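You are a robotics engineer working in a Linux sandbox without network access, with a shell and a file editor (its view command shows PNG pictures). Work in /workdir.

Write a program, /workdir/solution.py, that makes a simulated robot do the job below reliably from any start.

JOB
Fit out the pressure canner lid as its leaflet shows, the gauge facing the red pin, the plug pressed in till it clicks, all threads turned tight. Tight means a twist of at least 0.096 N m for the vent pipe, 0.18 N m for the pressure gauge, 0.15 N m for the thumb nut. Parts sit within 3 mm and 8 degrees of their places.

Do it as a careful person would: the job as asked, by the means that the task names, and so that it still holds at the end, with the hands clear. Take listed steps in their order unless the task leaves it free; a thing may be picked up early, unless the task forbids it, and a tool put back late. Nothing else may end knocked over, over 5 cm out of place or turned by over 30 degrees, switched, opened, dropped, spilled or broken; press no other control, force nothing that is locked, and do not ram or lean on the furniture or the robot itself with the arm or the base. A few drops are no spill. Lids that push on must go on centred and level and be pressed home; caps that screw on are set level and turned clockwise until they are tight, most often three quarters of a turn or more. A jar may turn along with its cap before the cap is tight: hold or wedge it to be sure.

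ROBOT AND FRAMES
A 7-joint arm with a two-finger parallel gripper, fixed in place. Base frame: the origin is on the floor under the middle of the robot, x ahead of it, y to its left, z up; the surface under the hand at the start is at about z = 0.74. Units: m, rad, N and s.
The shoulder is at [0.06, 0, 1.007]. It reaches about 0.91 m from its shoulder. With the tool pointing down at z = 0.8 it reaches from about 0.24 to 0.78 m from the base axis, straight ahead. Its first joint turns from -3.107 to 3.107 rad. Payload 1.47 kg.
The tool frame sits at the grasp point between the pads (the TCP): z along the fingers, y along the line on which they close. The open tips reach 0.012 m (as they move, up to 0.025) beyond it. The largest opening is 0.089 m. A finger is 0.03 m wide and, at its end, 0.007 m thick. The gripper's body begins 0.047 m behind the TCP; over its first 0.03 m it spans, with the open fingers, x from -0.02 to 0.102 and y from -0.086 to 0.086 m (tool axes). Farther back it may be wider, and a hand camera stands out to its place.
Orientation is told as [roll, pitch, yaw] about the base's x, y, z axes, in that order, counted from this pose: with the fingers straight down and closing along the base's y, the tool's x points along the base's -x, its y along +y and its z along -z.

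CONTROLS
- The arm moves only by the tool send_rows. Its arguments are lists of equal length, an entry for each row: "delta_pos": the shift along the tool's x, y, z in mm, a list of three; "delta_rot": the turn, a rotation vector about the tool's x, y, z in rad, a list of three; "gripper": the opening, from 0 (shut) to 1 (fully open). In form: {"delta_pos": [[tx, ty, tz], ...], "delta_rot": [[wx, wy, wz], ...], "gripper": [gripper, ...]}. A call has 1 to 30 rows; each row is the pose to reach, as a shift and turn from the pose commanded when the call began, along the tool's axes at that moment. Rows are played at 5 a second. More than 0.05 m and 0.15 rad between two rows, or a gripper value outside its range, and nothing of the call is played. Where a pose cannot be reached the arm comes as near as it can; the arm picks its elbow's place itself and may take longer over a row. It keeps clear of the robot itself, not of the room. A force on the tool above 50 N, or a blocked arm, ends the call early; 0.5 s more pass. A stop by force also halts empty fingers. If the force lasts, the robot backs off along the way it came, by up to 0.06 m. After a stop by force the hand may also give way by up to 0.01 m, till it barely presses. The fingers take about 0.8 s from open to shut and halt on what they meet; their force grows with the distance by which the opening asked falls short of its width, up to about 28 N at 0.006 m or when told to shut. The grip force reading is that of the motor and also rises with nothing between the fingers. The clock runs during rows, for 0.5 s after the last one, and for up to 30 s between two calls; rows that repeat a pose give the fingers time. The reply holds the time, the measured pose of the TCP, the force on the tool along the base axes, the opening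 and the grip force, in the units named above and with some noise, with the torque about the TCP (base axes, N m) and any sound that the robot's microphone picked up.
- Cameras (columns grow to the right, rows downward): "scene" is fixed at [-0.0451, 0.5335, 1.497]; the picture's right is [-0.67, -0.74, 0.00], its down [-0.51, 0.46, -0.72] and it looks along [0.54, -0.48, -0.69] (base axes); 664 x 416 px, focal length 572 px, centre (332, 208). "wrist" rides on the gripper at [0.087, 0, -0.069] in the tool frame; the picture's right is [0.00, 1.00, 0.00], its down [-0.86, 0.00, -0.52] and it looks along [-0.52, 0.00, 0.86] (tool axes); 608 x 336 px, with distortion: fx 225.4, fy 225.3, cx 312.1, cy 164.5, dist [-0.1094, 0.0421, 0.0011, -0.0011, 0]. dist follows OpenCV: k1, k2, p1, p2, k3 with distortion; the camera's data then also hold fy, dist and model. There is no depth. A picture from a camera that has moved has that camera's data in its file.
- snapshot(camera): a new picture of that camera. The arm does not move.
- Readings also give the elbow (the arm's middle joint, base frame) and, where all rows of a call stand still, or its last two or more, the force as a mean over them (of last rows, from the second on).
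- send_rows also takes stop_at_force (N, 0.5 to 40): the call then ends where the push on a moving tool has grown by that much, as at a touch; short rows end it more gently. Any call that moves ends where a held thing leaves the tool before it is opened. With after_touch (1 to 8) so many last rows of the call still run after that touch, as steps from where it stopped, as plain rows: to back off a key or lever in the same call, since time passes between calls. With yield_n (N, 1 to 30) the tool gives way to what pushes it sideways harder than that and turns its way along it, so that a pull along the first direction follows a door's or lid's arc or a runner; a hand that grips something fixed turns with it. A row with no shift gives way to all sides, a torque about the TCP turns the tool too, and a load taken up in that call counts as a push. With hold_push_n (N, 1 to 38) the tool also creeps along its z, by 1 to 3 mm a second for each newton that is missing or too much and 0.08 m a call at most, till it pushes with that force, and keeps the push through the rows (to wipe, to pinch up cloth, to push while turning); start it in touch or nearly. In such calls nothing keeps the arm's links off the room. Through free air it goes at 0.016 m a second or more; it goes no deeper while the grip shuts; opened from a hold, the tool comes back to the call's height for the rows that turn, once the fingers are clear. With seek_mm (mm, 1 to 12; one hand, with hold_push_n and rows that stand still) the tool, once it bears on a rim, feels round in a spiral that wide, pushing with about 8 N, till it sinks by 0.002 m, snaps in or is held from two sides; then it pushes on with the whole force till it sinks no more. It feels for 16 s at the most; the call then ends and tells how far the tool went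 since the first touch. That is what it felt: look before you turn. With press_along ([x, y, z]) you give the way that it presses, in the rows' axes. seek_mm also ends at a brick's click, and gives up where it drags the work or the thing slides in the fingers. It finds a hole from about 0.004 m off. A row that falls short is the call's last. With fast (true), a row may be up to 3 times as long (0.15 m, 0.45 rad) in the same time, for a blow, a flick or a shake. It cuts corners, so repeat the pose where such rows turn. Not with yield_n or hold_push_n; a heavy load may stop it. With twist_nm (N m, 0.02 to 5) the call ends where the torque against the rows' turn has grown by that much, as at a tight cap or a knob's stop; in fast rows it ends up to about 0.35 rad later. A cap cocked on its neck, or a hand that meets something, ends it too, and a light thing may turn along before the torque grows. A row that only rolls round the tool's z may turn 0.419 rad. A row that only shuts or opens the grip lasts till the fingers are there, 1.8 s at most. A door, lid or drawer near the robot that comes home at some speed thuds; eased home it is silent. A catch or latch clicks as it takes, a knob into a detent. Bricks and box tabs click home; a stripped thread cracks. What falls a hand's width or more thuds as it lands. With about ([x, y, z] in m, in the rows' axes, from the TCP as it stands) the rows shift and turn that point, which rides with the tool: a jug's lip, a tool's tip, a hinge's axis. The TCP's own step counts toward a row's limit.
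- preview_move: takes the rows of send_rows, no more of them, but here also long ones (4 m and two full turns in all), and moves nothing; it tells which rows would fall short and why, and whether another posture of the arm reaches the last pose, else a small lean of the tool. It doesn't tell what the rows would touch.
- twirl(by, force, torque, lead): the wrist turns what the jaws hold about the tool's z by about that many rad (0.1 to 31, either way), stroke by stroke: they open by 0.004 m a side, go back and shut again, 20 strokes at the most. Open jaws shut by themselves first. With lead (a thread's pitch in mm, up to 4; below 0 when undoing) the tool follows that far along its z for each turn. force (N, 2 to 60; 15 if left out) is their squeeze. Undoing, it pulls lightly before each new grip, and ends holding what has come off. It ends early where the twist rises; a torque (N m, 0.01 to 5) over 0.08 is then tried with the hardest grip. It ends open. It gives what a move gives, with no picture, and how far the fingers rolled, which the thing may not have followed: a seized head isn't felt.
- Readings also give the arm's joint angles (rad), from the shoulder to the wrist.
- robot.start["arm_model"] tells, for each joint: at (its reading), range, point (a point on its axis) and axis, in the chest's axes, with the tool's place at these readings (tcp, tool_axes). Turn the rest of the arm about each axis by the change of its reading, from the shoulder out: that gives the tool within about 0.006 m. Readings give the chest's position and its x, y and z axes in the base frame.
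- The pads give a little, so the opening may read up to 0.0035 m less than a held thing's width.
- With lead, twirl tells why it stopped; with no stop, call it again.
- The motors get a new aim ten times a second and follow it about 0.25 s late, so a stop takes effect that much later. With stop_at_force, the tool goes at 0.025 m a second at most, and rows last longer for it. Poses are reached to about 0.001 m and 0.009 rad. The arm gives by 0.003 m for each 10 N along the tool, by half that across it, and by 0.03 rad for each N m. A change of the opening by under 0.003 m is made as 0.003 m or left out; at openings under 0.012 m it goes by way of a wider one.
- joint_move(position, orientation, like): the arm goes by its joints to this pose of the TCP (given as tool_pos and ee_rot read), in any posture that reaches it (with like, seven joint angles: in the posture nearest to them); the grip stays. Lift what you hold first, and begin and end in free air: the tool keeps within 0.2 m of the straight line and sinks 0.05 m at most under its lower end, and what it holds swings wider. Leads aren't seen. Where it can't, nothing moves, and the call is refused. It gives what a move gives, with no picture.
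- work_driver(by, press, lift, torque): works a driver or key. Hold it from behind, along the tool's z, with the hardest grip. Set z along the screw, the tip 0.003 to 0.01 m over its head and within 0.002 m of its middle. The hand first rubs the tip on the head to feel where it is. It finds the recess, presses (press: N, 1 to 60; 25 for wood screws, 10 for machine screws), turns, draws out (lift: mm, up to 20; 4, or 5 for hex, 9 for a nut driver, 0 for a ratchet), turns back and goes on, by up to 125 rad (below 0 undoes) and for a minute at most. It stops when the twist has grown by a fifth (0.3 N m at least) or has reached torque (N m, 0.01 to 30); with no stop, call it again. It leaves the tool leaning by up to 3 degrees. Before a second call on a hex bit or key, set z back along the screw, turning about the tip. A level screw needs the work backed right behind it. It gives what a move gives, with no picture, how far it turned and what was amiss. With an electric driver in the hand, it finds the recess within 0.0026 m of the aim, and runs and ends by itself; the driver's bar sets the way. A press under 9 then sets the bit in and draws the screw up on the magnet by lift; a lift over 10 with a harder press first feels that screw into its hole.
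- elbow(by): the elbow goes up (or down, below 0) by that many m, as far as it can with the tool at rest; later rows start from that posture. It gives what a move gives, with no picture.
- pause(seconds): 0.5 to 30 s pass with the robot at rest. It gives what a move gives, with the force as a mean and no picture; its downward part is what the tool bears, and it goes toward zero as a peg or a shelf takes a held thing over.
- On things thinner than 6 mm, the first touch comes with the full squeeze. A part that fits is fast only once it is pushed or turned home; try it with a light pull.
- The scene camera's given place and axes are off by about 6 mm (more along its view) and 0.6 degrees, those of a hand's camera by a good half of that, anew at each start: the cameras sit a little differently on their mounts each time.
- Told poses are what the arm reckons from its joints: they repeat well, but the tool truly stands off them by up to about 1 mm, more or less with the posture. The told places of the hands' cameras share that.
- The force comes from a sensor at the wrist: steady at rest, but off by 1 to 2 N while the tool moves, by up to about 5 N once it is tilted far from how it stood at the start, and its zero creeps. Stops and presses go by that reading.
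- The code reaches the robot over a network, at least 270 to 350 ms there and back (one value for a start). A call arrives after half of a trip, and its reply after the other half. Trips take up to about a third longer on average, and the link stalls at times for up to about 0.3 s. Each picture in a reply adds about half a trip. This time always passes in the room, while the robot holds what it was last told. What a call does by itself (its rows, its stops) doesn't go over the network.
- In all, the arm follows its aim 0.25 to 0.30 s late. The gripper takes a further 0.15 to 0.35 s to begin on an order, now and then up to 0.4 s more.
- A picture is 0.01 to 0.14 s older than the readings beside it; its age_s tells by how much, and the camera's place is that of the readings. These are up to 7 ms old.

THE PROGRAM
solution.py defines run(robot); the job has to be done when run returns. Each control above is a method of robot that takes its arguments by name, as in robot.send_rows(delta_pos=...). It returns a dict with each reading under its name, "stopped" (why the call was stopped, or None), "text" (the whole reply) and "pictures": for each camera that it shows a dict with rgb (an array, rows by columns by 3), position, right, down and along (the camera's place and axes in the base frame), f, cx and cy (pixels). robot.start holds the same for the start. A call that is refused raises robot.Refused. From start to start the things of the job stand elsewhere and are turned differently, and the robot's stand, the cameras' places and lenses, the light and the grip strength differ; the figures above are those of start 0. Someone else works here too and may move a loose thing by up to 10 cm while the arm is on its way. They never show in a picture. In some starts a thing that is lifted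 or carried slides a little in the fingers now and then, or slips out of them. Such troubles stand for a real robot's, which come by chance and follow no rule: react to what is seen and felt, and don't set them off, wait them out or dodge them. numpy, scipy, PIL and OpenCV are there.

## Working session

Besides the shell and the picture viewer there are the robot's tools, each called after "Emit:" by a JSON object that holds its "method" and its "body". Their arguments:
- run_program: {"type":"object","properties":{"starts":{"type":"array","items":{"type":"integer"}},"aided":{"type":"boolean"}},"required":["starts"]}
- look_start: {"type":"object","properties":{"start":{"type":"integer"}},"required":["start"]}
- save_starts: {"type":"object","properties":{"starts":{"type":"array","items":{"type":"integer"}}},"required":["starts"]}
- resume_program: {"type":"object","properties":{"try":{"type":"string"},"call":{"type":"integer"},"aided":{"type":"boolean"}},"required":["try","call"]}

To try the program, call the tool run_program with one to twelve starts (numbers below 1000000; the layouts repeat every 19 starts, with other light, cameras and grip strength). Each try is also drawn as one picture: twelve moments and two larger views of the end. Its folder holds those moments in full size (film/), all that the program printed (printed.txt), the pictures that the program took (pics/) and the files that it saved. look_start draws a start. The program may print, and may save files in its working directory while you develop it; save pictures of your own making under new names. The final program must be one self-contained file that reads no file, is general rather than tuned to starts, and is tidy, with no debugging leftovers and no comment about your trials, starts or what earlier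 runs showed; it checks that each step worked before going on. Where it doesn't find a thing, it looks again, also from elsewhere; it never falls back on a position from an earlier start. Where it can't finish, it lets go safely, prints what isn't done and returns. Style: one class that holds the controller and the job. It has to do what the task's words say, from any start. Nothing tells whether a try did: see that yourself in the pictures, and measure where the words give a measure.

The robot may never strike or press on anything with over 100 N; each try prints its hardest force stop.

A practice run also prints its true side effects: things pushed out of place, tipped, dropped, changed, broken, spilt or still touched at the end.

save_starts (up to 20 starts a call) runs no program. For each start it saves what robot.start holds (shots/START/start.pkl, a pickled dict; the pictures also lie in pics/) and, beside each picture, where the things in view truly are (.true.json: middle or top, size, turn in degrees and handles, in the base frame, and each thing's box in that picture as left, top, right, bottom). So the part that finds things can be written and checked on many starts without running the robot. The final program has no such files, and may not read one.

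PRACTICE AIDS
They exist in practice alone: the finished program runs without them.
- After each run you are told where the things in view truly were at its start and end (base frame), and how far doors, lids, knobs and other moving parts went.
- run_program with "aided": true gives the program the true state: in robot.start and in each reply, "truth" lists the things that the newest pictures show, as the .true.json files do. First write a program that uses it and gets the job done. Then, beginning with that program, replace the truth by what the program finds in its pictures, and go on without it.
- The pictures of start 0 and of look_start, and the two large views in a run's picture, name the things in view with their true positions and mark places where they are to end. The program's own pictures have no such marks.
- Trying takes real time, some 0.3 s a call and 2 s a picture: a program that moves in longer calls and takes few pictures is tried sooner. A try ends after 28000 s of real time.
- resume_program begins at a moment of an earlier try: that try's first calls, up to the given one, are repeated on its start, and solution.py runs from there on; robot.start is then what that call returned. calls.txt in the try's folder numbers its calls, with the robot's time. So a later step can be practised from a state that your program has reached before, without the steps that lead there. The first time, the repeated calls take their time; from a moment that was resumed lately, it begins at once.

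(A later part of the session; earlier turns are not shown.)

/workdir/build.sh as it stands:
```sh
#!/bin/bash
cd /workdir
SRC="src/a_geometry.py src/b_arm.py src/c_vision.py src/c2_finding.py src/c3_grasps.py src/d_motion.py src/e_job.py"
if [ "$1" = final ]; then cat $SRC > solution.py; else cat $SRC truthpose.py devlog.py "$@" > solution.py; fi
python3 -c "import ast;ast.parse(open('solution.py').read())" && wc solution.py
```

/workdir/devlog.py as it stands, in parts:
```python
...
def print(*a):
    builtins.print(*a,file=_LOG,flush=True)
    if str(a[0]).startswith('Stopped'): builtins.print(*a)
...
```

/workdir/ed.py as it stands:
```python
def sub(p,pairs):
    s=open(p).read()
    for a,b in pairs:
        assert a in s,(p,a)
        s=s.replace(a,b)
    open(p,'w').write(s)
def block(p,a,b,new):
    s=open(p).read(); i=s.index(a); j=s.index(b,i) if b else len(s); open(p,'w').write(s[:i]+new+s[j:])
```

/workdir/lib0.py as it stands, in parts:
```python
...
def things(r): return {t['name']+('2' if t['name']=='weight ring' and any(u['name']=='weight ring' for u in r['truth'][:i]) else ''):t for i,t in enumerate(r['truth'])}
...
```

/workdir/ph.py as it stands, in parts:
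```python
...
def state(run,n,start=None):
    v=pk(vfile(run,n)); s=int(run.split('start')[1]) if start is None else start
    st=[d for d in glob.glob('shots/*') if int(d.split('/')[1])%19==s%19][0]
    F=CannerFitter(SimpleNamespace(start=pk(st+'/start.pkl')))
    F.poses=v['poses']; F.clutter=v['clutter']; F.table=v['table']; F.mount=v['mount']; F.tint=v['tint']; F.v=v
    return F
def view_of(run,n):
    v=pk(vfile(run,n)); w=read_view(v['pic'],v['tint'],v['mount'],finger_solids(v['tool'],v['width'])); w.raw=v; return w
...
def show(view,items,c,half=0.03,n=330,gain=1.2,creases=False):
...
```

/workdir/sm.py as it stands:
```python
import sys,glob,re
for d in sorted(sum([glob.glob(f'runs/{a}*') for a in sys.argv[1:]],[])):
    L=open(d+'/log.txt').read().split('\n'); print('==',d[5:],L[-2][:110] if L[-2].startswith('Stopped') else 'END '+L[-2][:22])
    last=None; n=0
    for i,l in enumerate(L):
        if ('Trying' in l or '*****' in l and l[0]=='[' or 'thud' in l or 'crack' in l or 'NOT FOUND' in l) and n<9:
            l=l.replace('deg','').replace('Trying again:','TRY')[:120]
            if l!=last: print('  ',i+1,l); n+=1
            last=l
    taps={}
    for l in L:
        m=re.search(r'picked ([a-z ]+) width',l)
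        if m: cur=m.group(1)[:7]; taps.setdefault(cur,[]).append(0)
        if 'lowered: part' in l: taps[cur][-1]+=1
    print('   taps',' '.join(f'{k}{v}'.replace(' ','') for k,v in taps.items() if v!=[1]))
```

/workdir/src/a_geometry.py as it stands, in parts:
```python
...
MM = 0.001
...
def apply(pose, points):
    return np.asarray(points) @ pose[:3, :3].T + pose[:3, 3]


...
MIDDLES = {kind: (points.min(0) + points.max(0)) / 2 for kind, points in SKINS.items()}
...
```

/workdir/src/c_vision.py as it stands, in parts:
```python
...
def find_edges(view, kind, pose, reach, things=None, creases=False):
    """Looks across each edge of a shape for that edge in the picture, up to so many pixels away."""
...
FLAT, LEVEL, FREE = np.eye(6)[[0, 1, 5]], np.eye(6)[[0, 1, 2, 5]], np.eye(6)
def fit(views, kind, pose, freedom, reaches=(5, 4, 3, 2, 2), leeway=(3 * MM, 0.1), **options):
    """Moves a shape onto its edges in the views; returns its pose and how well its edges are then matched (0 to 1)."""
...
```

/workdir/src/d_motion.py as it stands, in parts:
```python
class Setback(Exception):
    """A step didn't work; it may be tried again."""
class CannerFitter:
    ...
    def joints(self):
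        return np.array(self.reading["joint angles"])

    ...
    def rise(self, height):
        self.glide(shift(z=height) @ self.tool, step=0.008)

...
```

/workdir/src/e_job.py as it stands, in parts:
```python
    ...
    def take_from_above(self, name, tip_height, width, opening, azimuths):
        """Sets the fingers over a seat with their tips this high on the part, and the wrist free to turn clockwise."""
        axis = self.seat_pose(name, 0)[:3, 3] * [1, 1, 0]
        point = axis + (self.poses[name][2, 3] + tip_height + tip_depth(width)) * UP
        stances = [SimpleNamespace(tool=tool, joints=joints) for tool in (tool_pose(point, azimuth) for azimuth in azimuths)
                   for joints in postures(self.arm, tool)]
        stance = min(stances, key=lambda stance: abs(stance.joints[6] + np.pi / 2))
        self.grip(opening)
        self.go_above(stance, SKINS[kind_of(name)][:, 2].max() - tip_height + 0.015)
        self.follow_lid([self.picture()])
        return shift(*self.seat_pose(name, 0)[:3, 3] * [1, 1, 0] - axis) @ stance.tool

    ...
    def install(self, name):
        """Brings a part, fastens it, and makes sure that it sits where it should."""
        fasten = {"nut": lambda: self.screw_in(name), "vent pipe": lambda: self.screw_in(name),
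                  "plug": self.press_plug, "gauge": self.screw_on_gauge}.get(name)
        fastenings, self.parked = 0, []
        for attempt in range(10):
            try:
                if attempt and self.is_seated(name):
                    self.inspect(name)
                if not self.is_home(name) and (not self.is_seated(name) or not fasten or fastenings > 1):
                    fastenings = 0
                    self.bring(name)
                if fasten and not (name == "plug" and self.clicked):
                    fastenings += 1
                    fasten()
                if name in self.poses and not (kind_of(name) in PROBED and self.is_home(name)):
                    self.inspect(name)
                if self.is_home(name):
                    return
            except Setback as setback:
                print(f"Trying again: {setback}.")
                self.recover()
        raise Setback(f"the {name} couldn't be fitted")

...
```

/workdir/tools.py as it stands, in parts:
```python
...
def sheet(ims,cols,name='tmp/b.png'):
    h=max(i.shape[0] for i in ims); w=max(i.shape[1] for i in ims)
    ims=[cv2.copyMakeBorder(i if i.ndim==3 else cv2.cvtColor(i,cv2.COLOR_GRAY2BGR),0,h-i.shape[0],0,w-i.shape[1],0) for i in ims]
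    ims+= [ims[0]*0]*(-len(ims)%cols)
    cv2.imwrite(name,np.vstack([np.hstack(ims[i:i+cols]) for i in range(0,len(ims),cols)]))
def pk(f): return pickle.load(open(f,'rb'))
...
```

Emit:
{"method": "run_program", "body": {"starts": [146,147], "aided": false}}

```text
start 146: the program ran to its end; ended at 1362 s after 523 calls; force stops 0; side effects: none; picture: runs/041_start146/film.png
truly, at the start (base frame, m): lid handle middle [0.213, 0.771, 0.756], turned -140.0 degrees; lock pin middle [0.311, 0.178, 0.751], turned -149.0 degrees; regulator weight middle [0.114, 0.391, 0.76], turned 42.0 degrees; weight ring middle [0.211, 0.646, 0.744], turned -26.0 degrees; weight ring middle [0.098, 0.649, 0.744], turned -82.0 degrees; gauge washer middle [0.097, 0.545, 0.756], turned -50.0 degrees; thumb nut middle [0.169, 0.61, 0.746], turned -51.0 degrees; safety plug middle [0.348, 0.209, 0.749], turned 75.0 degrees; vent pipe middle [0.548, 0.346, 0.75], turned 15.0 degrees; pressure gauge middle [0.477, 0.348, 0.768], turned 76.0 degrees; pressure canner lid middle [0.3, 0.456, 0.776], turned -45.0 degrees; washer rest middle [0.097, 0.545, 0.747], turned -50.0 degrees; fittings board middle [0.456, 0.329, 0.753], turned -45.0 degrees; canner lid leaflet middle [0.47, 0.611, 0.883], turned -46.0 degrees
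truly, at the end (base frame, m): lid handle middle [0.298, 0.457, 0.79], turned 135.0 degrees; lock pin middle [0.249, 0.408, 0.786], turned -121.0 degrees; regulator weight middle [0.318, 0.383, 0.82], turned -6.0 degrees; weight ring middle [0.317, 0.383, 0.811], turned 7.0 degrees; weight ring middle [0.317, 0.383, 0.82], turned -98.0 degrees; gauge washer middle [0.345, 0.504, 0.787], turned -110.0 degrees; thumb nut middle [0.299, 0.457, 0.812], turned 91.0 degrees; safety plug middle [0.225, 0.477, 0.787], turned 134.0 degrees; pressure gauge middle [0.345, 0.504, 0.823], turned -45.0 degrees; canner lid leaflet middle [0.47, 0.611, 0.883], turned -46.0 degrees; pressure canner lid middle [0.299, 0.457, 0.776], turned -45.0 degrees; fittings board middle [0.456, 0.329, 0.753], turned -45.0 degrees; washer rest middle [0.097, 0.545, 0.747], turned -50.0 degrees; short rail middle [0.09, 0.712, 0.762], turned -45.0 degrees; short rail middle [0.154, 0.776, 0.762], turned -45.0 degrees; long rail middle [-0.007, 0.615, 0.762], turned -45.0 degrees

start 147: the program ran to its end; ended at 1670 s after 660 calls; force stops 0; side effects: none; picture: runs/041_start147/film.png
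truly, at the start (base frame, m): lid handle middle [0.175, 0.393, 0.756], turned 138.0 degrees; lock pin middle [0.457, 0.128, 0.751], turned -148.0 degrees; regulator weight middle [0.397, 0.723, 0.76], turned -157.0 degrees; weight ring middle [0.391, 0.612, 0.744], turned -50.0 degrees; weight ring middle [0.327, 0.549, 0.744], turned 133.0 degrees; gauge washer middle [0.278, 0.493, 0.756], turned -50.0 degrees; thumb nut middle [0.213, 0.514, 0.746], turned 144.0 degrees; safety plug middle [0.476, 0.08, 0.749], turned 60.0 degrees; vent pipe middle [0.566, 0.188, 0.755], turned -171.0 degrees; pressure gauge middle [0.717, 0.329, 0.75], turned 10.0 degrees; fittings board middle [0.586, 0.269, 0.753], turned -44.0 degrees; pressure canner lid middle [0.442, 0.385, 0.776], turned -45.0 degrees
truly, at the end (base frame, m): lid handle middle [0.444, 0.386, 0.79], turned 135.0 degrees; lock pin middle [0.394, 0.338, 0.786], turned -134.0 degrees; regulator weight middle [0.464, 0.313, 0.82], turned 121.0 degrees; weight ring middle [0.464, 0.313, 0.811], turned -93.0 degrees; weight ring middle [0.464, 0.314, 0.82], turned 118.0 degrees; thumb nut middle [0.444, 0.386, 0.812], turned -88.0 degrees; safety plug middle [0.37, 0.407, 0.787], turned 73.0 degrees; vent pipe middle [0.463, 0.313, 0.801], turned 119.0 degrees; pressure gauge middle [0.491, 0.433, 0.823], turned -46.0 degrees; canner lid leaflet middle [0.595, 0.565, 0.883], turned -44.0 degrees; pressure canner lid middle [0.444, 0.386, 0.776], turned -45.0 degrees; fittings board middle [0.586, 0.269, 0.753], turned -44.0 degrees; washer rest middle [0.278, 0.493, 0.747], turned -50.0 degrees; short rail middle [0.231, 0.641, 0.762], turned -45.0 degrees; short rail middle [0.295, 0.706, 0.762], turned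 -45.0 degrees; long rail middle [0.134, 0.544, 0.762], turned -45.0 degrees
```

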